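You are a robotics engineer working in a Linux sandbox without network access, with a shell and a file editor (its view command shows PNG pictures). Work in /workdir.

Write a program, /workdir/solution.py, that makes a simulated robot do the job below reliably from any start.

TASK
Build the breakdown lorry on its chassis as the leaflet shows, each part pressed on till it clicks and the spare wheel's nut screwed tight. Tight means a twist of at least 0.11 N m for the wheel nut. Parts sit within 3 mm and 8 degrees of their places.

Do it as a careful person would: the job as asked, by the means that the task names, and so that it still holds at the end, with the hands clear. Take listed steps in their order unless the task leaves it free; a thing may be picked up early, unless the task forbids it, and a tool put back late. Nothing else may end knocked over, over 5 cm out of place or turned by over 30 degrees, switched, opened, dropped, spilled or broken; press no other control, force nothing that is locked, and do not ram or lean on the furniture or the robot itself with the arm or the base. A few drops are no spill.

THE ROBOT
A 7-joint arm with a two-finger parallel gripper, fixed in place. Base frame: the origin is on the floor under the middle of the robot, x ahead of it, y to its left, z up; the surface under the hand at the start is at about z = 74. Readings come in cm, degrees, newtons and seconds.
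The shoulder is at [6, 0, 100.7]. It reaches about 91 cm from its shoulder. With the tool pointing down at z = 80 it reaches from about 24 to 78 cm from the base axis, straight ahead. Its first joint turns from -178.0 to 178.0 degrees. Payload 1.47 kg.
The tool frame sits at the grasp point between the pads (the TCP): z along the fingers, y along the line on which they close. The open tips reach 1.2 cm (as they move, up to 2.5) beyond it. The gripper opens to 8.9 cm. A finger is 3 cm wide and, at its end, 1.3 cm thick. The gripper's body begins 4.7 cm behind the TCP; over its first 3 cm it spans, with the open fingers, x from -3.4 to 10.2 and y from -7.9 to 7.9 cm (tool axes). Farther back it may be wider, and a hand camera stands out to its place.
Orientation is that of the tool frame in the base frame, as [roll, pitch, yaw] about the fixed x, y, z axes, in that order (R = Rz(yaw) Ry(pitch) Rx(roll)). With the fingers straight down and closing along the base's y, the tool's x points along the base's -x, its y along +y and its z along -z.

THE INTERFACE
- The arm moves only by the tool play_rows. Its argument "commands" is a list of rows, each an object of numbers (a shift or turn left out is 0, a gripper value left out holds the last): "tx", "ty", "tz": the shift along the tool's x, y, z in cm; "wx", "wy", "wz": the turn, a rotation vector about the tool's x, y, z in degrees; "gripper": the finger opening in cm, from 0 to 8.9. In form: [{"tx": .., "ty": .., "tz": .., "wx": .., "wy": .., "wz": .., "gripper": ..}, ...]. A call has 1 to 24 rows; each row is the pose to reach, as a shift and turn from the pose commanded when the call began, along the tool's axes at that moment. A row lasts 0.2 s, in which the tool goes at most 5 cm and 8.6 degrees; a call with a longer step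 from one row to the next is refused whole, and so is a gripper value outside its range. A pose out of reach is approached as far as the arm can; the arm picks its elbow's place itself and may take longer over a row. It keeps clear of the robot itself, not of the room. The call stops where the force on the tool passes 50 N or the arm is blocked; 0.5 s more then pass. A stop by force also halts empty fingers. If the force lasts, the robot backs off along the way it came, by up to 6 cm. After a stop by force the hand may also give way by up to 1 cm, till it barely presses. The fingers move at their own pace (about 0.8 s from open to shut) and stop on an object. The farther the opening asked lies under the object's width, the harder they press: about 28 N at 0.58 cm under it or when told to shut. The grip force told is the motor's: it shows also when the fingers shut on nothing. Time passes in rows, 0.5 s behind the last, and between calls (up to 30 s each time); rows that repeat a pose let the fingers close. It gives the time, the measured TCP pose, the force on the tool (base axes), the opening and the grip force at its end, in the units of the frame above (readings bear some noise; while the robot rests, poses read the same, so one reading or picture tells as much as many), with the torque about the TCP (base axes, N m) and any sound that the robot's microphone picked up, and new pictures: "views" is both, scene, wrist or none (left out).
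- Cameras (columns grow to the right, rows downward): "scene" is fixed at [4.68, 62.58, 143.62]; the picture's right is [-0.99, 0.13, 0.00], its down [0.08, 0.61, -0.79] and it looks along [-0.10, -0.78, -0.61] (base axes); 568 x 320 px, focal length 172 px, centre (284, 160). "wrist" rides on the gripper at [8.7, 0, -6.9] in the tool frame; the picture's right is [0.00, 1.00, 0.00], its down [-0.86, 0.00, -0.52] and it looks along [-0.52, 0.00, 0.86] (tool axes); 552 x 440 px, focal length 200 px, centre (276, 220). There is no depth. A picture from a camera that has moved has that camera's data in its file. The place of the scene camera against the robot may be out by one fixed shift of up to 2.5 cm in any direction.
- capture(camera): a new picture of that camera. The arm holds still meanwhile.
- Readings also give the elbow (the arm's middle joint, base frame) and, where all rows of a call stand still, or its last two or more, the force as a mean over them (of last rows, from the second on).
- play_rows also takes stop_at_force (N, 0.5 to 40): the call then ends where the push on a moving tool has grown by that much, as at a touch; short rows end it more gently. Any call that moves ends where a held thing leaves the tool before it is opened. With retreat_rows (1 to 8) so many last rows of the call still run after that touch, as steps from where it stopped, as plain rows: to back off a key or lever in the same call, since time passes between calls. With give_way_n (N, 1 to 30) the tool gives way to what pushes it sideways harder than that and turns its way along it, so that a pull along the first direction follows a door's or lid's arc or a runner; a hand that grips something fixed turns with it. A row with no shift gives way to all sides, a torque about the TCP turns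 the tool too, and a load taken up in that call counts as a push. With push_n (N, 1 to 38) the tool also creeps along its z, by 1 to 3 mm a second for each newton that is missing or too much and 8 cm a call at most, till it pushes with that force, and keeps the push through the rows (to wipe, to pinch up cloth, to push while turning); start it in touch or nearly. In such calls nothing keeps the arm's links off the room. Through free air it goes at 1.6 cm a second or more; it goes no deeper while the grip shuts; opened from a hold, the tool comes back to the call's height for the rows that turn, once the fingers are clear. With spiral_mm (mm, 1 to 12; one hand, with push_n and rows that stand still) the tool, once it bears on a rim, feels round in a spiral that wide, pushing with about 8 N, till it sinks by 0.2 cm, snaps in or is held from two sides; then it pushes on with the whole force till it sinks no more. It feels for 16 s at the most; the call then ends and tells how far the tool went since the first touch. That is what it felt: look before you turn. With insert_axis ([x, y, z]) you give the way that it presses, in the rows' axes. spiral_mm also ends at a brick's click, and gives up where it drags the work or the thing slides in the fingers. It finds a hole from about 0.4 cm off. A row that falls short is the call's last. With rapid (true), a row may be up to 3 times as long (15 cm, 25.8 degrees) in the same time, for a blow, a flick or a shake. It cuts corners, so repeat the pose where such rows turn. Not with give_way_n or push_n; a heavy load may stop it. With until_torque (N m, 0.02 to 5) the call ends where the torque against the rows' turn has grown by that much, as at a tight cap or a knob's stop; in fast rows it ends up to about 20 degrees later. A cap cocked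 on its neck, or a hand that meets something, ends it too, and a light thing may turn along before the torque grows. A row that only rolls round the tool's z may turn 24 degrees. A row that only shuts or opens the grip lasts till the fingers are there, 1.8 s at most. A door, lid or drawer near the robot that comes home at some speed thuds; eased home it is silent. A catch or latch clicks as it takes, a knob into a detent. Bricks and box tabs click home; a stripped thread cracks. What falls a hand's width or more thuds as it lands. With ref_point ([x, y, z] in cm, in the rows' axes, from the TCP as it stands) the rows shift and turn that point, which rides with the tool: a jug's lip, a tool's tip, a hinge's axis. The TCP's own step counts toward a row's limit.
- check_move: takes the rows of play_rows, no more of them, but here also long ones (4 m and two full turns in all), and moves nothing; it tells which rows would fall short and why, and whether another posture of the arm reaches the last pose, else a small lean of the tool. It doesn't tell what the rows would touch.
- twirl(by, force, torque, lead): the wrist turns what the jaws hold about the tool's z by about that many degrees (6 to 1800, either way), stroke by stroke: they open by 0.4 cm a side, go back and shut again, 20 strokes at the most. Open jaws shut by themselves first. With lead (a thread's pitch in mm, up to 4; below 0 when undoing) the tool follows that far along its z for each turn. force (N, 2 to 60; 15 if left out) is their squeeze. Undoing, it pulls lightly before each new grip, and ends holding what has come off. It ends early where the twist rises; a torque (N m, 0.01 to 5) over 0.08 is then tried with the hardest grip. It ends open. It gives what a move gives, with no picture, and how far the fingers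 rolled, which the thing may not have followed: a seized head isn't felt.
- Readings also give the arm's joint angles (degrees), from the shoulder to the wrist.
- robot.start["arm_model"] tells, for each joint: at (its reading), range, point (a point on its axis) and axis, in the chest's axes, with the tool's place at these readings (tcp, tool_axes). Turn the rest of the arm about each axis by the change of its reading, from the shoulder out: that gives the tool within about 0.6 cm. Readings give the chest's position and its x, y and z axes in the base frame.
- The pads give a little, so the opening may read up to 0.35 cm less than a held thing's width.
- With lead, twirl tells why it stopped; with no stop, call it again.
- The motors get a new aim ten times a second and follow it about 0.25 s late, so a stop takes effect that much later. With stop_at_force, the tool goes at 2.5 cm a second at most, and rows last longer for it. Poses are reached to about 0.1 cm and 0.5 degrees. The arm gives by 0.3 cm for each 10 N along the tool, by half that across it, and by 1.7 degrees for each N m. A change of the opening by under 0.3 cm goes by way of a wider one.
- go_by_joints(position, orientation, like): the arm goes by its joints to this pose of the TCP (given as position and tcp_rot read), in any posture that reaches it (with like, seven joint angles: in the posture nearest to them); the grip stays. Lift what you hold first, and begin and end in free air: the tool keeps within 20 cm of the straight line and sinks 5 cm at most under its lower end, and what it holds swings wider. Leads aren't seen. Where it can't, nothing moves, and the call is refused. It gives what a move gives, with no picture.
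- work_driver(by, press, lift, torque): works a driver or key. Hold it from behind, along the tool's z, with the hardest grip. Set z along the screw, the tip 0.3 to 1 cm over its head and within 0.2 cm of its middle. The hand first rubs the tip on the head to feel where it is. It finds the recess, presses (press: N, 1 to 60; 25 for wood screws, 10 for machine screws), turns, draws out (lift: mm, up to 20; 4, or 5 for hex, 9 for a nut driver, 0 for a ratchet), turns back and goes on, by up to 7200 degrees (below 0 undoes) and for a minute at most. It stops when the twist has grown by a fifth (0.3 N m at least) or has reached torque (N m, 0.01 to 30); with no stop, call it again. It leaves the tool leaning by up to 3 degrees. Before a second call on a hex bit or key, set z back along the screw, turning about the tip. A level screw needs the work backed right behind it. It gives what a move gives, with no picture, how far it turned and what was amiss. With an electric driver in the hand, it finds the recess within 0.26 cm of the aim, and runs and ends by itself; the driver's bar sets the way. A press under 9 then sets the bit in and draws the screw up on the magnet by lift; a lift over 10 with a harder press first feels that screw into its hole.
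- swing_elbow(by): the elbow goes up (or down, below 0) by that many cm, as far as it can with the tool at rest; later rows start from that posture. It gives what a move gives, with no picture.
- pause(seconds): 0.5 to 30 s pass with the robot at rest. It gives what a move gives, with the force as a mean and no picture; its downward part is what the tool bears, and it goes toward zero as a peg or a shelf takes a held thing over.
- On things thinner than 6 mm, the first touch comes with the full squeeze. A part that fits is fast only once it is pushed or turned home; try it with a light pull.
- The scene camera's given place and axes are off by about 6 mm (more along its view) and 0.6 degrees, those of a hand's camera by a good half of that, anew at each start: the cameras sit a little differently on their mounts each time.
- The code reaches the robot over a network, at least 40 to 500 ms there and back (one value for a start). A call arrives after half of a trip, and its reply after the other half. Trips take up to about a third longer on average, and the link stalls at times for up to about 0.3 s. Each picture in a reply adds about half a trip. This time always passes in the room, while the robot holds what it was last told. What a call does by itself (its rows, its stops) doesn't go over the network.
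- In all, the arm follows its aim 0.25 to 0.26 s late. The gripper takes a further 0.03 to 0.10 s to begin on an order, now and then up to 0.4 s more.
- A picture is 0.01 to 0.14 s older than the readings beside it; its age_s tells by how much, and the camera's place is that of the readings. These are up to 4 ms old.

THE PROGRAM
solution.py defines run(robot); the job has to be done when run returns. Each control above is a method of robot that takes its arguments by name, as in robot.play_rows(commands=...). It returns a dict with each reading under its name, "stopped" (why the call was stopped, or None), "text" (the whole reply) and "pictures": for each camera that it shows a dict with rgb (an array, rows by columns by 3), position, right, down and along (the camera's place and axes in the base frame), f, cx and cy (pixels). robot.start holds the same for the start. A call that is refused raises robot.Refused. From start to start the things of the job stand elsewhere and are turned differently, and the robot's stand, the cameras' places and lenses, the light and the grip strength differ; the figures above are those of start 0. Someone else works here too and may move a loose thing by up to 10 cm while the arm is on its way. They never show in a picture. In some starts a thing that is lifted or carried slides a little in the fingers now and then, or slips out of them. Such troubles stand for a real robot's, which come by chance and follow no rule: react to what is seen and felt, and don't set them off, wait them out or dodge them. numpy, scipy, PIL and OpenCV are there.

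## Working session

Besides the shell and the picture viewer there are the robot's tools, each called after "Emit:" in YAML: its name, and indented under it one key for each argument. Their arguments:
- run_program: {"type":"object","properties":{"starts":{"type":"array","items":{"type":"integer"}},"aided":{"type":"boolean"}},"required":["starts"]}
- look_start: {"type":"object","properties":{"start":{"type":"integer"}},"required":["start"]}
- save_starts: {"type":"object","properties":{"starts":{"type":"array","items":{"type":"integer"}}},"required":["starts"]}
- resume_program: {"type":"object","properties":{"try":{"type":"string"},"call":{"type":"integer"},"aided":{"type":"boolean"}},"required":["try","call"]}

Start 0 reads:
t: 0.0
position: [43.24, -25.5, 100.8]
tcp_rot: [180.0, 0.0, 180.0]
ft_force: [-1.2, 0.0, 0.3]
ft_torque: [0.03, 0.01, -0.02]
finger_gap: 8.89
finger_force: 0.1
joint angles: [-36.7, -4.8, 2.3, 115.5, 0.2, 69.3, 145.4]
elbow: [8.46, -1.88, 130.33]
chest position: [-0.01, -0.0, 100.68]
chest axes: [[1.0, -0.0004, 0.0], [0.0004, 1.0, 0.0], [0.0, 0.0, 1.0]]
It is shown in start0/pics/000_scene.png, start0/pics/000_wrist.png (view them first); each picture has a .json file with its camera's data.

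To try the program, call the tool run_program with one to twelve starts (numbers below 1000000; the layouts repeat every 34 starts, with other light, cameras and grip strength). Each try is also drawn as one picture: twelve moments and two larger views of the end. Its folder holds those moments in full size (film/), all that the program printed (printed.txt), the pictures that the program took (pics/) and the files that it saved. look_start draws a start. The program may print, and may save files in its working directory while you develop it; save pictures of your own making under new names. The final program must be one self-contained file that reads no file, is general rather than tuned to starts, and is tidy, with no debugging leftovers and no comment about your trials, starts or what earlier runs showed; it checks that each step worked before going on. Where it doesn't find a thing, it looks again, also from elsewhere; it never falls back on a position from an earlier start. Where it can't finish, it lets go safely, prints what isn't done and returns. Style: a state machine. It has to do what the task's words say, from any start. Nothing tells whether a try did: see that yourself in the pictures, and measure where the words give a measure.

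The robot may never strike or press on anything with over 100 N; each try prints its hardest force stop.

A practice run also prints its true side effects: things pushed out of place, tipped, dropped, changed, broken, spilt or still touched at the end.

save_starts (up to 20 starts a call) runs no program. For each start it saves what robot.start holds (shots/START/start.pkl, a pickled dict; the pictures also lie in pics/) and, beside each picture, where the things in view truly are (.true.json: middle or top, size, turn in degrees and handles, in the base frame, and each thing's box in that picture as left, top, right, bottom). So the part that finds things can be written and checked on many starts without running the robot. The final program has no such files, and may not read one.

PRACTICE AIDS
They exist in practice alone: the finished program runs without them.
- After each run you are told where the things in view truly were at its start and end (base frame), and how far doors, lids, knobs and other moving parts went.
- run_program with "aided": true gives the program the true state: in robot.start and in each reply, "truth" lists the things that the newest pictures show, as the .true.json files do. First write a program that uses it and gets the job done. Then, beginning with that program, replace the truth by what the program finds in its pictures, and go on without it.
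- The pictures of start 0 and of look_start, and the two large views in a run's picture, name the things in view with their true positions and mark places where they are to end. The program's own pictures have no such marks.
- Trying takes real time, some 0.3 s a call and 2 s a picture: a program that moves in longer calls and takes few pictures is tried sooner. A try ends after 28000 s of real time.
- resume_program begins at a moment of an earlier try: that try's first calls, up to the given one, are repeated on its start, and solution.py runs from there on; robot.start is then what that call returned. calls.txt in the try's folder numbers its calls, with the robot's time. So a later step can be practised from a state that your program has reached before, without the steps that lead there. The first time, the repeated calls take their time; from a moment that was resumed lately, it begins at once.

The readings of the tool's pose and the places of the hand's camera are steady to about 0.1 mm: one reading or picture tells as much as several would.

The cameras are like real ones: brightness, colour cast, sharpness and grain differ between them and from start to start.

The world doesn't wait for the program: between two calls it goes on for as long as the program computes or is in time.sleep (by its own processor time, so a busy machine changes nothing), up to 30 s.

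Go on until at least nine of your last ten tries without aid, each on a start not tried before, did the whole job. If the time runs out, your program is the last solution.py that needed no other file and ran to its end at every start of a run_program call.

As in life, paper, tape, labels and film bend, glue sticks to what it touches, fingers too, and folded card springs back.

```bash
cd /workdir; ls -laR . | head -50; cat start0/pics/*.json; nproc; free -g; python3 -c "import cv2, scipy, numpy; print(cv2.__version__, scipy.__version__, numpy.__version__)"; python3 --version
```

```text
.:
total 16
drwxr-xr-x  4 agent agent 4096 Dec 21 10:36 .
drwxr-xr-x 22 root  root  4096 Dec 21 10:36 ..
drwxr-xr-x  2 agent agent 4096 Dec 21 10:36 pics
drwxr-xr-x  3 agent agent 4096 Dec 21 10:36 start0

./pics:
total 8
drwxr-xr-x 2 agent agent 4096 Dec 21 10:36 .
drwxr-xr-x 4 agent agent 4096 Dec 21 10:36 ..

./start0:
total 12
drwxr-xr-x 3 agent agent 4096 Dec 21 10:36 .
drwxr-xr-x 4 agent agent 4096 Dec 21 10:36 ..
drwxr-xr-x 2 agent agent 4096 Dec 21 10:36 pics

./start0/pics:
total 676
drwxr-xr-x 2 agent agent   4096 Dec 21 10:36 .
drwxr-xr-x 3 agent agent   4096 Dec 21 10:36 ..
-rw-r--r-- 1 agent agent    194 Jan  1  1970 000_scene.json
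-rw-r--r-- 1 agent agent 333230 Jan  1  1970 000_scene.png
-rw-r--r-- 1 agent agent    193 Jan  1  1970 000_wrist.json
-rw-r--r-- 1 agent agent 339831 Jan  1  1970 000_wrist.png
{"position": [4.68, 62.58, 143.62], "right": [-0.9916, 0.129, 0.0], "down": [0.0793, 0.6095, -0.7888], "along": [-0.1018, -0.7822, -0.6147], "f": 171.6, "cx": 284.0, "cy": 160.0, "age_s": 0.029}{"position": [34.6, -25.45, 107.77], "right": [-0.0012, 1.0, 0.0017], "down": [0.8563, 0.0001, 0.5165], "along": [0.5165, 0.0021, -0.8563], "f": 200.5, "cx": 276.0, "cy": 220.0, "age_s": 0.017}2
               total        used        free      shared  buff/cache   available
Mem:               3           0           3           0           0           3
Swap:              0           0           0
4.12.0 1.16.1 2.3.5
Python 3.13.15
```

View /workdir/start0/pics/000_scene.png

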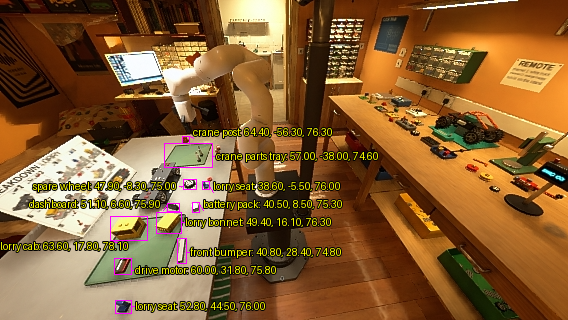

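View /workdir/start0/pics/000_wrist.png

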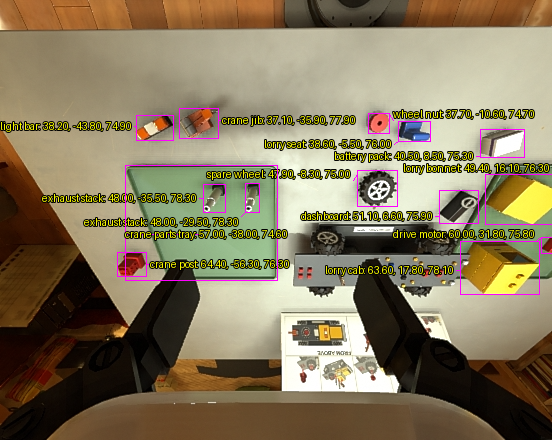

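Emit:
save_starts:
  starts: [0,1,2,3,4,5,6,7,8,9,10,11,12,13,14,15,16,17,18,19]

```text
shots/0: start.pkl, pics/000_scene.true.json, pics/000_wrist.true.json
shots/1: start.pkl, pics/000_scene.true.json, pics/000_wrist.true.json
shots/2: start.pkl, pics/000_scene.true.json, pics/000_wrist.true.json
shots/3: start.pkl, pics/000_scene.true.json, pics/000_wrist.true.json
shots/4: start.pkl, pics/000_scene.true.json, pics/000_wrist.true.json
shots/5: start.pkl, pics/000_scene.true.json, pics/000_wrist.true.json
shots/6: start.pkl, pics/000_scene.true.json, pics/000_wrist.true.json
shots/7: start.pkl, pics/000_scene.true.json, pics/000_wrist.true.json
shots/8: start.pkl, pics/000_scene.true.json, pics/000_wrist.true.json
shots/9: start.pkl, pics/000_scene.true.json, pics/000_wrist.true.json
shots/10: start.pkl, pics/000_scene.true.json, pics/000_wrist.true.json
shots/11: start.pkl, pics/000_scene.true.json, pics/000_wrist.true.json
shots/12: start.pkl, pics/000_scene.true.json, pics/000_wrist.true.json
shots/13: start.pkl, pics/000_scene.true.json, pics/000_wrist.true.json
shots/14: start.pkl, pics/000_scene.true.json, pics/000_wrist.true.json
shots/15: start.pkl, pics/000_scene.true.json, pics/000_wrist.true.json
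shots/16: start.pkl, pics/000_scene.true.json, pics/000_wrist.true.json
shots/17: start.pkl, pics/000_scene.true.json, pics/000_wrist.true.json
shots/18: start.pkl, pics/000_scene.true.json, pics/000_wrist.true.json
shots/19: start.pkl, pics/000_scene.true.json, pics/000_wrist.true.json
```

Emit:
look_start:
  start: 1

```text
t: 0.0
position: [41.53, 20.11, 103.57]
tcp_rot: [180.0, 0.0, 180.0]
ft_force: [-0.3, -0.3, -0.1]
ft_torque: [0.01, 0.03, -0.01]
finger_gap: 8.85
finger_force: 0.1
joint angles: [67.2, -16.7, -33.1, 119.8, -9.4, 74.5, -142.3]
elbow: [6.76, -5.2, 130.06]
chest position: [0.0, -0.0, 100.7]
chest axes: [[1.0, -0.0004, 0.0], [0.0004, 1.0, 0.0], [0.0, 0.0, 1.0]]
pictures: runs/002_start1/pics/000_scene.png, runs/002_start1/pics/000_wrist.png
```

```bash
cd /workdir; ls -la shots/0 shots/0/pics runs/*; cat shots/0/pics/000_scene.true.json; echo; cat shots/0/pics/000_wrist.true.json; python3 -c "
import pickle
d=pickle.load(open('shots/0/start.pkl','rb'))
for k,v in d.items():
    if k!='pictures': print(k,':',v)
for k,v in d['pictures'].items(): print(k,{a:b for a,b in v.items() if a!='rgb'})
"
```

```text
runs/002_start1:
total 12
drwxr-xr-x 3 agent agent 4096 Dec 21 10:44 .
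drwxr-xr-x 3 agent agent 4096 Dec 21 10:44 ..
drwxr-xr-x 2 agent agent 4096 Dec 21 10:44 pics

shots/0:
total 1260
drwxr-xr-x  3 agent agent    4096 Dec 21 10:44 .
drwxr-xr-x 22 agent agent    4096 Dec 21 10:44 ..
drwxr-xr-x  2 agent agent    4096 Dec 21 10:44 pics
-rw-r--r--  1 agent agent 1276598 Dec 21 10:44 start.pkl

shots/0/pics:
total 672
drwxr-xr-x 2 agent agent   4096 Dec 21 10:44 .
drwxr-xr-x 3 agent agent   4096 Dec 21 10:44 ..
-rw-r--r-- 1 agent agent    194 Jan  1  1970 000_scene.json
-rw-r--r-- 1 agent agent 331212 Jan  1  1970 000_scene.png
-rw-r--r-- 1 agent agent   2479 Jan  1  1970 000_scene.true.json
-rw-r--r-- 1 agent agent    193 Jan  1  1970 000_wrist.json
-rw-r--r-- 1 agent agent 330623 Jan  1  1970 000_wrist.png
-rw-r--r-- 1 agent agent   2566 Jan  1  1970 000_wrist.true.json
{"time_s": 0.0, "things": [{"name": "spare wheel", "centre": [47.9, -8.3, 75.0], "size": [5.8, 5.8, 2.0], "yaw": 97.0, "tilt": 0, "foot_top_z": [74.0, 76.0], "box": [183, 179, 196, 189]}, {"name": "drive motor", "centre": [60.0, 31.8, 75.8], "size": [4.4, 3.0, 2.9], "yaw": -87.0, "tilt": 0, "foot_top_z": [74.4, 77.3], "box": [114, 258, 131, 274]}, {"name": "lorry bonnet", "centre": [49.4, 16.1, 76.3], "size": [7.0, 5.8, 3.8], "yaw": -110.0, "tilt": 0, "foot_top_z": [74.4, 78.2], "box": [156, 212, 181, 233]}, {"name": "front bumper", "centre": [40.8, 28.4, 74.8], "size": [1.9, 9.2, 1.6], "yaw": -170.0, "tilt": 0, "foot_top_z": [74.0, 75.6], "box": [177, 238, 186, 263]}, {"name": "dashboard", "centre": [51.1, 6.6, 75.9], "size": [2.1, 5.2, 3.8], "yaw": -113.0, "tilt": 0, "foot_top_z": [74.0, 77.8], "box": [167, 203, 179, 211]}, {"name": "lorry seat", "centre": [52.8, 44.5, 76.0], "size": [2.2, 2.4, 4.0], "yaw": -98.0, "tilt": 0, "foot_top_z": [74.0, 78.0], "box": [115, 300, 131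, 313]}, {"name": "lorry seat", "centre": [38.6, -5.5, 76.0], "size": [2.2, 2.4, 4.0], "yaw": 1.0, "tilt": 0, "foot_top_z": [74.0, 78.0], "box": [202, 181, 209, 189]}, {"name": "lorry cab", "centre": [63.6, 17.8, 78.1], "size": [6.0, 7.8, 7.4], "yaw": -88.0, "tilt": 0, "foot_top_z": [74.4, 81.8], "box": [110, 216, 147, 240]}, {"name": "battery pack", "centre": [40.5, 8.5, 75.3], "size": [2.6, 3.4, 2.6], "yaw": 19.0, "tilt": 0, "foot_top_z": [74.0, 76.6], "box": [192, 202, 199, 212]}, {"name": "exhaust stack", "centre": [48.0, -29.5, 78.3], "size": [1.8, 1.8, 7.8], "yaw": -89.0, "tilt": 0, "foot_top_z": [74.4, 82.2]}, {"name": "exhaust stack", "centre": [48.0, -35.5, 78.3], "size": [1.8, 1.8, 7.8], "yaw": -90.0, "tilt": 0, "foot_top_z": [74.4, 82.2]}, {"name": "crane post", "centre": [64.4, -56.3, 76.3], "size": [3.2, 3.2, 4.6], "yaw": 176.0, "tilt": 0, "foot_top_z": [74.0, 78.6], "box": [182, 136, 189, 143]}, {"name": "crane jib", "centre": [37.1, -35.9, 77.9], "size": [6.3, 2.6, 7.9], "yaw": 113.0, "tilt": 0, "foot_top_z": [74.0, 81.9]}, {"name": "light bar", "centre": [38.2, -43.8, 74.9], "size": [1.6, 5.2, 1.9], "yaw": -157.0, "tilt": 0, "foot_top_z": [74.0, 75.9]}, {"name": "wheel nut", "centre": [37.7, -10.6, 74.7], "size": [2.6, 2.6, 1.5], "yaw": 63.0, "tilt": 0, "foot_top_z": [74.0, 75.5]}, {"name": "crane parts tray", "centre": [57.0, -38.0, 74.6], "size": [25.0, 26.0, 1.2], "yaw": -90.0, "tilt": 0, "foot_top_z": [74.0, 75.2], "box": [164, 143, 212, 167]}]}
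{"time_s": 0.0, "things": [{"name": "spare wheel", "centre": [47.9, -8.3, 75.0], "size": [5.8, 5.8, 2.0], "yaw": 97.0, "tilt": 0, "foot_top_z": [74.0, 76.0], "box": [357, 170, 397, 206]}, {"name": "drive motor", "centre": [60.0, 31.8, 75.8], "size": [4.4, 3.0, 2.9], "yaw": -87.0, "tilt": 0, "foot_top_z": [74.4, 77.3], "box": [541, 237, 552, 253]}, {"name": "lorry bonnet", "centre": [49.4, 16.1, 76.3], "size": [7.0, 5.8, 3.8], "yaw": -110.0, "tilt": 0, "foot_top_z": [74.4, 78.2], "box": [485, 174, 552, 224]}, {"name": "front bumper", "centre": [40.8, 28.4, 74.8], "size": [1.9, 9.2, 1.6], "yaw": -170.0, "tilt": 0, "foot_top_z": [74.0, 75.6]}, {"name": "dashboard", "centre": [51.1, 6.6, 75.9], "size": [2.1, 5.2, 3.8], "yaw": -113.0, "tilt": 0, "foot_top_z": [74.0, 77.8], "box": [439, 190, 478, 223]}, {"name": "lorry seat", "centre": [52.8, 44.5, 76.0], "size": [2.2, 2.4, 4.0], "yaw": -98.0, "tilt": 0, "foot_top_z": [74.0, 78.0]}, {"name": "lorry seat", "centre": [38.6, -5.5, 76.0], "size": [2.2, 2.4, 4.0], "yaw": 1.0, "tilt": 0, "foot_top_z": [74.0, 78.0], "box": [398, 121, 430, 141]}, {"name": "lorry cab", "centre": [63.6, 17.8, 78.1], "size": [6.0, 7.8, 7.4], "yaw": -88.0, "tilt": 0, "foot_top_z": [74.4, 81.8], "box": [460, 241, 539, 294]}, {"name": "battery pack", "centre": [40.5, 8.5, 75.3], "size": [2.6, 3.4, 2.6], "yaw": 19.0, "tilt": 0, "foot_top_z": [74.0, 76.6], "box": [480, 129, 524, 157]}, {"name": "exhaust stack", "centre": [48.0, -29.5, 78.3], "size": [1.8, 1.8, 7.8], "yaw": -89.0, "tilt": 0, "foot_top_z": [74.4, 82.2], "box": [245, 183, 259, 212]}, {"name": "exhaust stack", "centre": [48.0, -35.5, 78.3], "size": [1.8, 1.8, 7.8], "yaw": -90.0, "tilt": 0, "foot_top_z": [74.4, 82.2], "box": [203, 184, 225, 212]}, {"name": "crane post", "centre": [64.4, -56.3, 76.3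], "size": [3.2, 3.2, 4.6], "yaw": 176.0, "tilt": 0, "foot_top_z": [74.0, 78.6], "box": [117, 252, 146, 276]}, {"name": "crane jib", "centre": [37.1, -35.9, 77.9], "size": [6.3, 2.6, 7.9], "yaw": 113.0, "tilt": 0, "foot_top_z": [74.0, 81.9], "box": [179, 108, 218, 138]}, {"name": "light bar", "centre": [38.2, -43.8, 74.9], "size": [1.6, 5.2, 1.9], "yaw": -157.0, "tilt": 0, "foot_top_z": [74.0, 75.9], "box": [136, 115, 173, 140]}, {"name": "wheel nut", "centre": [37.7, -10.6, 74.7], "size": [2.6, 2.6, 1.5], "yaw": 63.0, "tilt": 0, "foot_top_z": [74.0, 75.5], "box": [368, 113, 389, 133]}, {"name": "crane parts tray", "centre": [57.0, -38.0, 74.6], "size": [25.0, 26.0, 1.2], "yaw": -90.0, "tilt": 0, "foot_top_z": [74.0, 75.2], "box": [125, 165, 277, 280]}]}stopped : None
text : t: 0.0
position: [43.24, -25.5, 100.8]
tcp_rot: [180.0, 0.0, 180.0]
ft_force: [-1.2, 0.0, 0.3]
ft_torque: [0.03, 0.01, -0.02]
finger_gap: 8.89
finger_force: 0.1
joint angles: [-36.7, -4.8, 2.3, 115.5, 0.2, 69.3, 145.4]
elbow: [8.46, -1.88, 130.33]
chest position: [-0.01, -0.0, 100.68]
chest axes: [[1.0, -0.0004, 0.0], [0.0004, 1.0, 0.0], [0.0, 0.0, 1.0]]
t : 0.0
position : [43.24, -25.5, 100.8]
tcp_rot : [180.0, 0.0, 180.0]
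ft_force : [-1.2, 0.0, 0.3]
ft_torque : [0.03, 0.01, -0.02]
finger_gap : 8.89
finger_force : 0.1
joint angles : [-36.7, -4.8, 2.3, 115.5, 0.2, 69.3, 145.4]
elbow : [8.46, -1.88, 130.33]
chest position : [-0.01, -0.0, 100.68]
chest axes : [[1.0, -0.0004, 0.0], [0.0004, 1.0, 0.0], [0.0, 0.0, 1.0]]
arm_model : {'at': [-36.72, -4.85, 2.27, 115.53, 0.19, 69.33, 145.43], 'range': [[-175.0, 175.0], [-116.0, 118.0], [-175.0, 175.0], [-3.0, 181.0], [-175.0, 175.0], [-95.0, 178.0], [-175.0, 175.0]], 'point': [[6.0, 0.0, 0.0], [6.0, 0.0, 0.0], [4.02, 1.48, 29.2], [8.33, -1.48, 29.64], [37.0, -21.17, 24.79], [37.0, -21.17, 24.79], [43.26, -25.48, 15.09]], 'axis': [[0.0, 0.0, 1.0], [0.5979, 0.8016, 0.0], [-0.0677, 0.0505, 0.9964], [0.5658, 0.8246, -0.0033], [0.7707, -0.5303, -0.3532], [0.5668, 0.8239, -0.0002], [-0.0003, 0.0, -1.0]], 'slides': [False, False, False, False, False, False, False], 'tcp': [43.25, -25.48, 0.11], 'tool_axes': [[-1.0, -0.0009, 0.0003], [-0.0009, 1.0, 0.0], [-0.0003, 0.0, -1.0]]}
scene {'position': array([  4.68,  62.58, 143.62]), 'right': array([-0.9916,  0.129 ,  0.    ]), 'down': array([ 0.0793,  0.6095, -0.7888]), 'along': array([-0.1018, -0.7822, -0.6147]), 'f': 171.6, 'cx': 284.0, 'cy': 160.0, 'age_s': 0.029}
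wrist {'position': array([ 34.6 , -25.45, 107.77]), 'right': array([-0.0012,  1.    ,  0.0017]), 'down': array([8.563e-01, 1.000e-04, 5.165e-01]), 'along': array([ 0.5165,  0.0021, -0.8563]), 'f': 200.5, 'cx': 276.0, 'cy': 220.0, 'age_s': 0.017}
```

View /workdir/runs/002_start1/pics/000_scene.png

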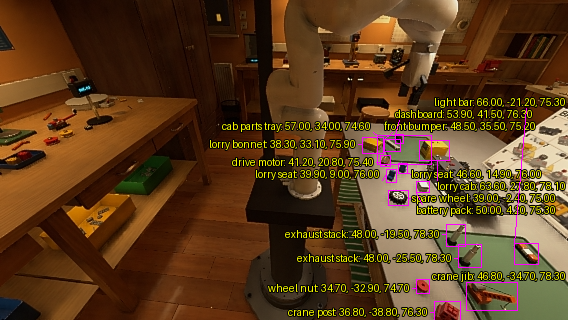

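View /workdir/runs/002_start1/pics/000_wrist.png

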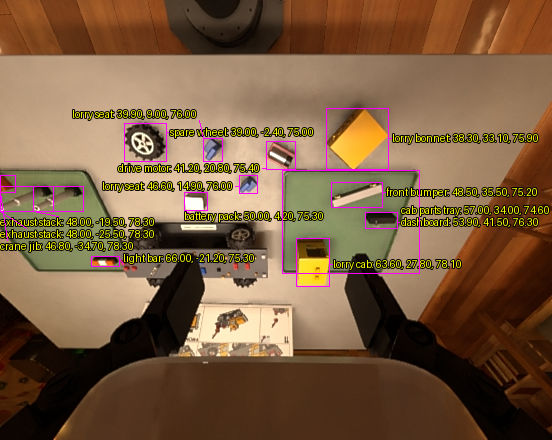

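Emit:
save_starts:
  starts: [20,21,22,23,24,25,26,27,28,29,30,31,32,33]

```text
shots/20: start.pkl, pics/000_scene.true.json, pics/000_wrist.true.json
shots/21: start.pkl, pics/000_scene.true.json, pics/000_wrist.true.json
shots/22: start.pkl, pics/000_scene.true.json, pics/000_wrist.true.json
shots/23: start.pkl, pics/000_scene.true.json, pics/000_wrist.true.json
shots/24: start.pkl, pics/000_scene.true.json, pics/000_wrist.true.json
shots/25: start.pkl, pics/000_scene.true.json, pics/000_wrist.true.json
shots/26: start.pkl, pics/000_scene.true.json, pics/000_wrist.true.json
shots/27: start.pkl, pics/000_scene.true.json, pics/000_wrist.true.json
shots/28: start.pkl, pics/000_scene.true.json, pics/000_wrist.true.json
shots/29: start.pkl, pics/000_scene.true.json, pics/000_wrist.true.json
shots/30: start.pkl, pics/000_scene.true.json, pics/000_wrist.true.json
shots/31: start.pkl, pics/000_scene.true.json, pics/000_wrist.true.json
shots/32: start.pkl, pics/000_scene.true.json, pics/000_wrist.true.json
shots/33: start.pkl, pics/000_scene.true.json, pics/000_wrist.true.json
```

```bash
cd /workdir; mkdir -p dev; cat > dev/tab.py <<'E'
import pickle, json, numpy as np, collections
allt=collections.defaultdict(list)
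for s in range(34):
    d=pickle.load(open(f'shots/{s}/start.pkl','rb'))
    w=d['pictures']['wrist']; sc=d['pictures']['scene']
    print(s,d['position'],d['tcp_rot'],'ch',d['chest position'],'wcam',np.round(w['position']-d['position'],2),np.round(w['along'],3),w['f'],w['rgb'].shape,'scam',sc['position'],sc['f'],sc['rgb'].shape)
    seen={}
    for c in ('scene','wrist'):
        for t in json.load(open(f'shots/{s}/pics/000_{c}.true.json'))['things']:
            seen[(t['name'],tuple(t['centre']))]=t
    for t in seen.values(): allt[t['name']].append((s,t))
for n,l in allt.items():
    c=np.array([t['centre'] for s,t in l])
    print(n,len(l),set(tuple(t['size']) for s,t in l),c.min(0),c.max(0),set(t['tilt'] for s,t in l), set(tuple(t['foot_top_z']) for s,t in l))
E
python3 dev/tab.py
```

```text
0 [43.24, -25.5, 100.8] [180.0, 0.0, 180.0] ch [-0.01, -0.0, 100.68] wcam [-8.64  0.05  6.97] [ 0.516  0.002 -0.856] 200.5 (440, 552, 3) scam [  4.68  62.58 143.62] 171.6 (320, 568, 3)
1 [41.53, 20.11, 103.57] [180.0, 0.0, 180.0] ch [0.0, -0.0, 100.7] wcam [-8.64  0.03  6.91] [ 0.518  0.001 -0.855] 200.5 (440, 552, 3) scam [  4.74 -62.47 127.77] 210.9 (320, 568, 3)
2 [41.74, -11.07, 109.96] [-180.0, 0.0, -180.0] ch [-0.01, -0.01, 100.71] wcam [-8.72  0.01  6.95] [ 0.518 -0.002 -0.856] 200.5 (440, 552, 3) scam [  7.46  49.31 143.79] 232.8 (320, 568, 3)
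3 [41.83, 19.8, 106.64] [-180.0, 0.0, 179.9] ch [0.01, -0.01, 100.71] wcam [-8.74 -0.01  6.98] [ 0.517 -0.    -0.856] 200.5 (440, 552, 3) scam [  6.41  48.72 143.04] 216.6 (320, 568, 3)
4 [37.86, -26.61, 106.18] [180.0, 0.0, 179.9] ch [0.02, 0.01, 100.71] wcam [-8.72  0.    6.95] [ 0.518  0.    -0.855] 200.5 (440, 552, 3) scam [  5.93  62.43 128.02] 201.1 (320, 568, 3)
5 [40.03, 35.34, 107.25] [180.0, 0.0, -180.0] ch [0.0, -0.0, 100.71] wcam [-8.7  -0.01  6.94] [ 0.518  0.    -0.856] 200.5 (440, 552, 3) scam [  7.1   64.82 143.27] 171.6 (320, 568, 3)
6 [39.03, 3.36, 107.28] [180.0, 0.0, 179.9] ch [-0.0, -0.01, 100.7] wcam [-8.7   0.04  6.96] [ 0.517 -0.    -0.856] 200.5 (440, 552, 3) scam [  4.68  62.37 127.94] 179.0 (320, 568, 3)
7 [43.01, -17.11, 100.97] [-180.0, 0.0, 180.0] ch [-0.0, -0.0, 100.71] wcam [-8.61  0.05  6.96] [ 0.516  0.    -0.857] 200.5 (440, 552, 3) scam [  7.14  48.91 127.58] 217.8 (320, 568, 3)
8 [37.5, -27.11, 107.18] [180.0, 0.0, -180.0] ch [0.01, 0.02, 100.7] wcam [-8.62  0.06  6.95] [ 0.518 -0.    -0.856] 200.5 (440, 552, 3) scam [  7.29  64.29 143.52] 189.8 (320, 568, 3)
9 [16.11, 38.54, 103.21] [-180.0, 0.0, -180.0] ch [-0.0, 0.01, 100.69] wcam [-8.68  0.05  6.99] [ 0.516  0.    -0.856] 200.5 (440, 552, 3) scam [ 41.97 -48.23 143.94] 171.6 (320, 568, 3)
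10 [33.71, -31.72, 111.33] [-180.0, 0.0, -180.0] ch [0.01, 0.01, 100.69] wcam [-8.7   0.05  6.96] [ 0.518  0.    -0.855] 200.5 (440, 552, 3) scam [ 22.18  62.51 127.71] 234.1 (320, 568, 3)
11 [30.85, -28.02, 108.33] [180.0, 0.0, -180.0] ch [-0.01, 0.01, 100.69] wcam [-8.72  0.01  6.95] [ 0.518 -0.    -0.856] 200.5 (440, 552, 3) scam [  7.19  63.53 143.86] 211.4 (320, 568, 3)
12 [44.9, -11.13, 106.28] [180.0, 0.0, 180.0] ch [-0.0, -0.01, 100.68] wcam [-8.71 -0.06  6.97] [ 0.516  0.001 -0.856] 200.5 (440, 552, 3) scam [  6.22  62.74 127.81] 248.1 (320, 568, 3)
13 [39.88, -35.51, 104.28] [-180.0, 0.0, 180.0] ch [-0.0, -0.0, 100.7] wcam [-8.66 -0.03  6.95] [ 0.518 -0.    -0.855] 200.5 (440, 552, 3) scam [  5.87  62.7  143.6 ] 199.0 (320, 568, 3)
14 [37.09, 12.47, 107.12] [-180.0, 0.0, -180.0] ch [-0.0, -0.01, 100.73] wcam [-8.71  0.05  6.96] [ 0.517 -0.003 -0.856] 200.5 (440, 552, 3) scam [  7.21  48.93 127.64] 251.7 (320, 568, 3)
15 [40.72, -13.35, 107.81] [180.0, 0.1, 179.9] ch [-0.01, -0.01, 100.71] wcam [-8.67 -0.04  6.92] [ 0.518 -0.    -0.855] 200.5 (440, 552, 3) scam [ 21.88  47.78 127.37] 199.9 (320, 568, 3)
16 [38.26, 8.39, 105.64] [180.0, 0.0, -180.0] ch [-0.01, 0.01, 100.71] wcam [-8.62  0.02  6.94] [ 0.516  0.    -0.857] 200.5 (440, 552, 3) scam [ 23.45  63.5  127.25] 210.6 (320, 568, 3)
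17 [40.53, -9.34, 104.09] [-180.0, 0.0, -180.0] ch [-0.01, 0.02, 100.7] wcam [-8.73 -0.02  6.97] [ 0.518  0.002 -0.855] 200.5 (440, 552, 3) scam [  6.52 -48.13 127.59] 261.1 (320, 568, 3)
18 [42.63, -6.82, 101.82] [180.0, 0.0, 180.0] ch [0.01, -0.01, 100.71] wcam [-8.62  0.04  6.93] [ 0.517  0.    -0.856] 200.5 (440, 552, 3) scam [ 20.91  62.87 127.58] 222.3 (320, 568, 3)
19 [46.28, 8.34, 100.98] [-180.0, 0.0, 179.9] ch [0.01, -0.01, 100.73] wcam [-8.71  0.03  6.97] [ 0.517 -0.002 -0.856] 200.5 (440, 552, 3) scam [  5.13  48.58 142.79] 223.8 (320, 568, 3)
20 [37.11, 22.59, 107.65] [-180.0, 0.0, -180.0] ch [-0.02, 0.01, 100.69] wcam [-8.65  0.03  6.95] [ 0.518 -0.001 -0.856] 200.5 (440, 552, 3) scam [ 23.12 -48.2  127.27] 183.3 (320, 568, 3)
21 [45.34, -17.62, 111.34] [-180.0, 0.0, -180.0] ch [-0.0, 0.0, 100.72] wcam [-8.59 -0.03  6.96] [ 0.517  0.    -0.856] 200.5 (440, 552, 3) scam [ 23.59  63.21 143.52] 216.6 (320, 568, 3)
22 [41.72, 22.61, 105.18] [180.0, 0.0, -180.0] ch [0.01, -0.02, 100.7] wcam [-8.6   0.04  6.94] [ 0.518  0.001 -0.856] 200.5 (440, 552, 3) scam [ 23.4  -47.98 127.65] 247.6 (320, 568, 3)
23 [45.65, -16.67, 111.29] [180.0, 0.0, -180.0] ch [-0.01, -0.0, 100.72] wcam [-8.73 -0.01  6.96] [ 0.517  0.001 -0.856] 200.5 (440, 552, 3) scam [  7.39  49.02 127.78] 191.6 (320, 568, 3)
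24 [30.26, 31.31, 102.89] [-180.0, 0.0, -180.0] ch [0.0, 0.0, 100.7] wcam [-8.64 -0.05  6.96] [ 0.517 -0.    -0.856] 200.5 (440, 552, 3) scam [  6.82 -63.32 127.68] 242.0 (320, 568, 3)
25 [47.34, 6.25, 104.52] [-180.0, 0.0, 179.9] ch [-0.0, -0.0, 100.71] wcam [-8.64 -0.04  6.96] [ 0.518  0.    -0.855] 200.5 (440, 552, 3) scam [  7.28  49.41 143.47] 207.1 (320, 568, 3)
26 [37.41, 2.66, 108.4] [-180.0, 0.0, 179.9] ch [0.01, -0.0, 100.7] wcam [-8.71  0.01  6.98] [ 0.516 -0.    -0.857] 200.5 (440, 552, 3) scam [  6.26  63.32 143.26] 233.4 (320, 568, 3)
27 [43.09, 31.54, 103.54] [180.0, 0.0, -180.0] ch [-0.01, -0.01, 100.69] wcam [-8.7   0.04  6.96] [ 0.518 -0.    -0.855] 200.5 (440, 552, 3) scam [  6.9   49.   127.26] 209.5 (320, 568, 3)
28 [40.39, -22.96, 105.81] [-180.0, 0.0, 180.0] ch [-0.02, -0.0, 100.71] wcam [-8.68  0.    6.96] [ 0.516  0.    -0.857] 200.5 (440, 552, 3) scam [  7.13 -49.14 127.46] 260.1 (320, 568, 3)
29 [46.23, 2.59, 110.93] [-180.0, 0.0, -180.0] ch [-0.0, -0.01, 100.72] wcam [-8.69  0.02  6.96] [ 0.518  0.    -0.856] 200.5 (440, 552, 3) scam [ 41.82 -48.8  143.33] 198.7 (320, 568, 3)
30 [48.62, -9.99, 102.38] [-180.0, 0.0, 179.9] ch [0.01, 0.0, 100.69] wcam [-8.71  0.04  6.95] [ 0.518 -0.001 -0.855] 200.5 (440, 552, 3) scam [ 22.75  48.09 127.22] 201.7 (320, 568, 3)
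31 [45.05, -6.54, 106.26] [-179.9, 0.1, 179.9] ch [0.01, 0.02, 100.7] wcam [-8.75  0.03  6.94] [ 0.518 -0.001 -0.855] 200.5 (440, 552, 3) scam [ 39.1   63.12 127.24] 192.3 (320, 568, 3)
32 [36.11, 12.99, 111.76] [-180.0, 0.0, 180.0] ch [0.02, -0.0, 100.7] wcam [-8.65  0.01  6.96] [ 0.515 -0.001 -0.857] 200.5 (440, 552, 3) scam [  7.08  63.61 127.66] 204.9 (320, 568, 3)
33 [35.41, -28.02, 110.12] [-180.0, 0.0, 179.9] ch [-0.0, -0.01, 100.7] wcam [-8.73  0.    6.96] [ 0.519 -0.    -0.855] 200.5 (440, 552, 3) scam [  7.02  63.3  127.92] 250.3 (320, 568, 3)
spare wheel 34 {(5.8, 5.8, 2.0)} [ 29.1 -58.5  75. ] [61.7 34.7 75.4] {0} {(74.4, 76.4), (74.0, 76.0)}
drive motor 34 {(4.4, 3.0, 2.9)} [19.9  2.  75.4] [65.  72.  75.8] {0} {(74.0, 76.9), (74.4, 77.3)}
lorry bonnet 34 {(7.0, 5.8, 3.8)} [25.3 16.1 75.9] [71.3 75.5 76.3] {0} {(74.4, 78.2), (74.0, 77.8)}
front bumper 34 {(1.9, 9.2, 1.6)} [29.4  5.  74.8] [54.7 58.1 75.2] {0} {(74.4, 76.0), (74.0, 75.6)}
dashboard 34 {(2.1, 5.2, 3.8)} [10.6 -0.6 74.8] [55.8 64.8 76.3] {0, 75} {(74.4, 78.2), (73.3, 76.3), (74.0, 77.8)}
lorry seat 68 {(2.2, 2.4, 4.0)} [ 24.2 -15.3  76. ] [62.2 60.3 76.4] {0} {(74.4, 78.4), (74.0, 78.0)}
lorry cab 34 {(6.0, 7.8, 7.4)} [ 32.4 -13.8  77.7] [68.6 64.6 78.1] {0} {(74.4, 81.8), (74.0, 81.4)}
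battery pack 34 {(2.6, 3.4, 2.6)} [ 11.1 -12.6  75.3] [53.5 52.5 75.7] {0} {(74.0, 76.6), (74.4, 77.0)}
exhaust stack 68 {(1.8, 1.8, 7.8)} [ 43.  -40.5  78.3] [59.  20.2 78.3] {0} {(74.4, 82.2)}
crane post 34 {(3.2, 3.2, 4.6)} [ 29.9 -56.3  76.3] [72.3 27.9 76.3] {0} {(74.0, 78.6)}
crane jib 34 {(6.3, 2.6, 7.9)} [ 31.7 -54.5  77.9] [72.1  3.9 78.3] {0} {(74.0, 81.9), (74.4, 82.3)}
light bar 34 {(1.6, 5.2, 1.9)} [ 30.9 -53.8  74.8] [87.  24.7 75.3] {0, 96} {(74.4, 76.3), (73.9, 75.7), (74.0, 75.9)}
wheel nut 33 {(2.6, 2.6, 1.5)} [ 31.9 -53.9  74.7] [82.7  9.8 75.1] {0} {(74.0, 75.5), (74.4, 75.9)}
crane parts tray 12 {(25.0, 26.0, 1.2)} [ 52.  -38.   74.6] [62.  -3.  74.6] {0} {(74.0, 75.2)}
cab parts tray 7 {(25.0, 26.0, 1.2)} [23.3 24.  74.6] [62.  64.4 74.6] {0} {(74.0, 75.2)}
lorry chassis 15 {(30.6, 13.0, 9.8)} [ 57.  -12.   78.9] [67.   8.  78.9] {0} {(74.0, 83.8)}
```

```bash
cd /workdir; cat > dev/lay.py <<'E'
import pickle, json, numpy as np, collections, cv2
ims=[]
for s in range(34):
    seen={}
    for c in ('scene','wrist'):
        for t in json.load(open(f'shots/{s}/pics/000_{c}.true.json'))['things']:
            seen[(t['name'],tuple(t['centre']))]=t
    im=np.full((260,400,3),255,np.uint8)
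    P=lambda x,y:(int((80-y)*2.7),int((95-x)*2.7))
    for t in seen.values():
        a=np.radians(t['yaw']); R=np.array([[np.cos(a),-np.sin(a)],[np.sin(a),np.cos(a)]])
        pts=[np.array(t['centre'][:2])+R@(np.array(t['size'][:2])*k/2) for k in np.array([[1,1],[1,-1],[-1,-1],[-1,1]])]
        cv2.polylines(im,[np.array([P(*p) for p in pts])],True,(0,0,255) if t['tilt'] else (0,0,0),1)
        n=t['name'].split()[-1][:3]
        cv2.putText(im,n,P(t['centre'][0]-4,t['centre'][1]+2),0,0.33,(200,0,0),1)
        if t['name'] in('lorry chassis','crane parts tray','cab parts tray') or t['tilt']: print(s,t)
    cv2.circle(im,P(6,0),5,(0,128,0),-1);cv2.circle(im,P(0,0),int(78*2.7),(0,128,0),1)
    cv2.putText(im,str(s),(5,20),0,0.6,(0,0,0),2)
    cv2.rectangle(im,(0,0),(399,259),(128,128,128),1)
    ims.append(im)
ims+= [np.full_like(im,255)]*2
cv2.imwrite('dev/lay_a.png',np.vstack([np.hstack(ims[i*4:i*4+4]) for i in range(5)]))
cv2.imwrite('dev/lay_b.png',np.vstack([np.hstack(ims[i*4:i*4+4]) for i in range(5,9)]))
E
python3 dev/lay.py
```

```text
0 {'name': 'crane parts tray', 'centre': [57.0, -38.0, 74.6], 'size': [25.0, 26.0, 1.2], 'yaw': -90.0, 'tilt': 0, 'foot_top_z': [74.0, 75.2], 'box': [125, 165, 277, 280]}
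1 {'name': 'cab parts tray', 'centre': [57.0, 34.0, 74.6], 'size': [25.0, 26.0, 1.2], 'yaw': -90.0, 'tilt': 0, 'foot_top_z': [74.0, 75.2], 'box': [282, 170, 419, 273]}
2 {'name': 'crane parts tray', 'centre': [62.0, -23.0, 74.6], 'size': [25.0, 26.0, 1.2], 'yaw': -90.0, 'tilt': 0, 'foot_top_z': [74.0, 75.2], 'box': [165, 183, 278, 271]}
3 {'name': 'cab parts tray', 'centre': [62.0, 24.0, 74.6], 'size': [25.0, 26.0, 1.2], 'yaw': -90.0, 'tilt': 0, 'foot_top_z': [74.0, 75.2], 'box': [235, 188, 357, 280]}
4 {'name': 'crane parts tray', 'centre': [57.0, -28.0, 74.6], 'size': [25.0, 26.0, 1.2], 'yaw': -90.0, 'tilt': 0, 'foot_top_z': [74.0, 75.2], 'box': [205, 182, 329, 276]}
5 {'name': 'cab parts tray', 'centre': [52.0, 34.0, 74.6], 'size': [25.0, 26.0, 1.2], 'yaw': -90.0, 'tilt': 0, 'foot_top_z': [74.0, 75.2], 'box': [203, 146, 334, 254]}
6 {'name': 'lorry chassis', 'centre': [57.0, -7.0, 78.9], 'size': [30.6, 13.0, 9.8], 'yaw': -90.0, 'tilt': 0, 'foot_top_z': [74.0, 83.8], 'box': [146, 205, 300, 271]}
7 {'name': 'crane parts tray', 'centre': [52.0, -28.0, 74.6], 'size': [25.0, 26.0, 1.2], 'yaw': -90.0, 'tilt': 0, 'foot_top_z': [74.0, 75.2], 'box': [125, 134, 285, 262]}
8 {'name': 'crane parts tray', 'centre': [57.0, -28.0, 74.6], 'size': [25.0, 26.0, 1.2], 'yaw': -90.0, 'tilt': 0, 'foot_top_z': [74.0, 75.2], 'box': [211, 181, 333, 274]}
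9 {'name': 'cab parts tray', 'centre': [23.3, 64.4, 74.6], 'size': [25.0, 26.0, 1.2], 'yaw': -45.0, 'tilt': 0, 'foot_top_z': [74.0, 75.2], 'box': [317, 85, 500, 263]}
10 {'name': 'crane parts tray', 'centre': [52.0, -33.0, 74.6], 'size': [25.0, 26.0, 1.2], 'yaw': -90.0, 'tilt': 0, 'foot_top_z': [74.0, 75.2], 'box': [215, 170, 328, 260]}
11 {'name': 'crane parts tray', 'centre': [52.0, -33.0, 74.6], 'size': [25.0, 26.0, 1.2], 'yaw': -90.0, 'tilt': 0, 'foot_top_z': [74.0, 75.2], 'box': [195, 189, 310, 277]}
12 {'name': 'light bar', 'centre': [45.5, -12.4, 74.8], 'size': [1.6, 5.2, 1.9], 'yaw': -72.0, 'tilt': 96, 'foot_top_z': [73.9, 75.7], 'box': [260, 140, 278, 170]}
12 {'name': 'lorry chassis', 'centre': [62.0, 3.0, 78.9], 'size': [30.6, 13.0, 9.8], 'yaw': -90.0, 'tilt': 0, 'foot_top_z': [74.0, 83.8], 'box': [270, 201, 424, 267]}
13 {'name': 'crane parts tray', 'centre': [57.0, -23.0, 74.6], 'size': [25.0, 26.0, 1.2], 'yaw': -90.0, 'tilt': 0, 'foot_top_z': [74.0, 75.2], 'box': [276, 178, 408, 277]}
14 {'name': 'lorry chassis', 'centre': [57.0, 3.0, 78.9], 'size': [30.6, 13.0, 9.8], 'yaw': -90.0, 'tilt': 0, 'foot_top_z': [74.0, 83.8], 'box': [155, 213, 305, 277]}
15 {'name': 'lorry chassis', 'centre': [57.0, -7.0, 78.9], 'size': [30.6, 13.0, 9.8], 'yaw': -90.0, 'tilt': 0, 'foot_top_z': [74.0, 83.8], 'box': [233, 196, 387, 262]}
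16 {'name': 'crane parts tray', 'centre': [52.0, -3.0, 74.6], 'size': [25.0, 26.0, 1.2], 'yaw': -90.0, 'tilt': 0, 'foot_top_z': [74.0, 75.2], 'box': [149, 158, 283, 265]}
17 {'name': 'lorry chassis', 'centre': [57.0, 3.0, 78.9], 'size': [30.6, 13.0, 9.8], 'yaw': -90.0, 'tilt': 0, 'foot_top_z': [74.0, 83.8], 'box': [260, 204, 428, 275]}
18 {'name': 'lorry chassis', 'centre': [62.0, -12.0, 78.9], 'size': [30.6, 13.0, 9.8], 'yaw': -90.0, 'tilt': 0, 'foot_top_z': [74.0, 83.8], 'box': [168, 223, 332, 292]}
19 {'name': 'dashboard', 'centre': [41.8, 42.9, 74.8], 'size': [2.1, 5.2, 3.8], 'yaw': 175.0, 'tilt': 75, 'foot_top_z': [73.3, 76.3], 'box': [481, 114, 535, 145]}
19 {'name': 'lorry chassis', 'centre': [62.0, 8.0, 78.9], 'size': [30.6, 13.0, 9.8], 'yaw': -90.0, 'tilt': 0, 'foot_top_z': [74.0, 83.8], 'box': [185, 209, 367, 286]}
20 {'name': 'cab parts tray', 'centre': [62.0, 24.0, 74.6], 'size': [25.0, 26.0, 1.2], 'yaw': -90.0, 'tilt': 0, 'foot_top_z': [74.0, 75.2], 'box': [227, 206, 339, 287]}
21 {'name': 'crane parts tray', 'centre': [52.0, -28.0, 74.6], 'size': [25.0, 26.0, 1.2], 'yaw': -90.0, 'tilt': 0, 'foot_top_z': [74.0, 75.2], 'box': [156, 113, 286, 228]}
22 {'name': 'lorry chassis', 'centre': [57.0, 8.0, 78.9], 'size': [30.6, 13.0, 9.8], 'yaw': -90.0, 'tilt': 0, 'foot_top_z': [74.0, 83.8], 'box': [118, 199, 282, 269]}
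23 {'name': 'crane parts tray', 'centre': [62.0, -28.0, 74.6], 'size': [25.0, 26.0, 1.2], 'yaw': -90.0, 'tilt': 0, 'foot_top_z': [74.0, 75.2], 'box': [166, 162, 282, 257]}
24 {'name': 'cab parts tray', 'centre': [52.0, 34.0, 74.6], 'size': [25.0, 26.0, 1.2], 'yaw': -90.0, 'tilt': 0, 'foot_top_z': [74.0, 75.2], 'box': [228, 201, 355, 293]}
25 {'name': 'lorry chassis', 'centre': [57.0, -2.0, 78.9], 'size': [30.6, 13.0, 9.8], 'yaw': -90.0, 'tilt': 0, 'foot_top_z': [74.0, 83.8], 'box': [132, 173, 318, 251]}
26 {'name': 'lorry chassis', 'centre': [57.0, -12.0, 78.9], 'size': [30.6, 13.0, 9.8], 'yaw': -90.0, 'tilt': 0, 'foot_top_z': [74.0, 83.8], 'box': [131, 210, 278, 273]}
27 {'name': 'cab parts tray', 'centre': [57.0, 34.0, 74.6], 'size': [25.0, 26.0, 1.2], 'yaw': -90.0, 'tilt': 0, 'foot_top_z': [74.0, 75.2], 'box': [218, 162, 360, 271]}
28 {'name': 'lorry chassis', 'centre': [62.0, -12.0, 78.9], 'size': [30.6, 13.0, 9.8], 'yaw': -90.0, 'tilt': 0, 'foot_top_z': [74.0, 83.8], 'box': [254, 222, 402, 286]}
29 {'name': 'lorry chassis', 'centre': [67.0, 3.0, 78.9], 'size': [30.6, 13.0, 9.8], 'yaw': -90.0, 'tilt': 0, 'foot_top_z': [74.0, 83.8], 'box': [211, 208, 348, 268]}
30 {'name': 'lorry chassis', 'centre': [62.0, -2.0, 78.9], 'size': [30.6, 13.0, 9.8], 'yaw': -90.0, 'tilt': 0, 'foot_top_z': [74.0, 83.8], 'box': [231, 195, 410, 271]}
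31 {'name': 'lorry chassis', 'centre': [57.0, 8.0, 78.9], 'size': [30.6, 13.0, 9.8], 'yaw': -90.0, 'tilt': 0, 'foot_top_z': [74.0, 83.8], 'box': [273, 178, 442, 251]}
32 {'name': 'lorry chassis', 'centre': [62.0, 8.0, 78.9], 'size': [30.6, 13.0, 9.8], 'yaw': -90.0, 'tilt': 0, 'foot_top_z': [74.0, 83.8], 'box': [192, 227, 318, 281]}
33 {'name': 'crane parts tray', 'centre': [52.0, -28.0, 74.6], 'size': [25.0, 26.0, 1.2], 'yaw': -90.0, 'tilt': 0, 'foot_top_z': [74.0, 75.2], 'box': [218, 168, 336, 263]}
```

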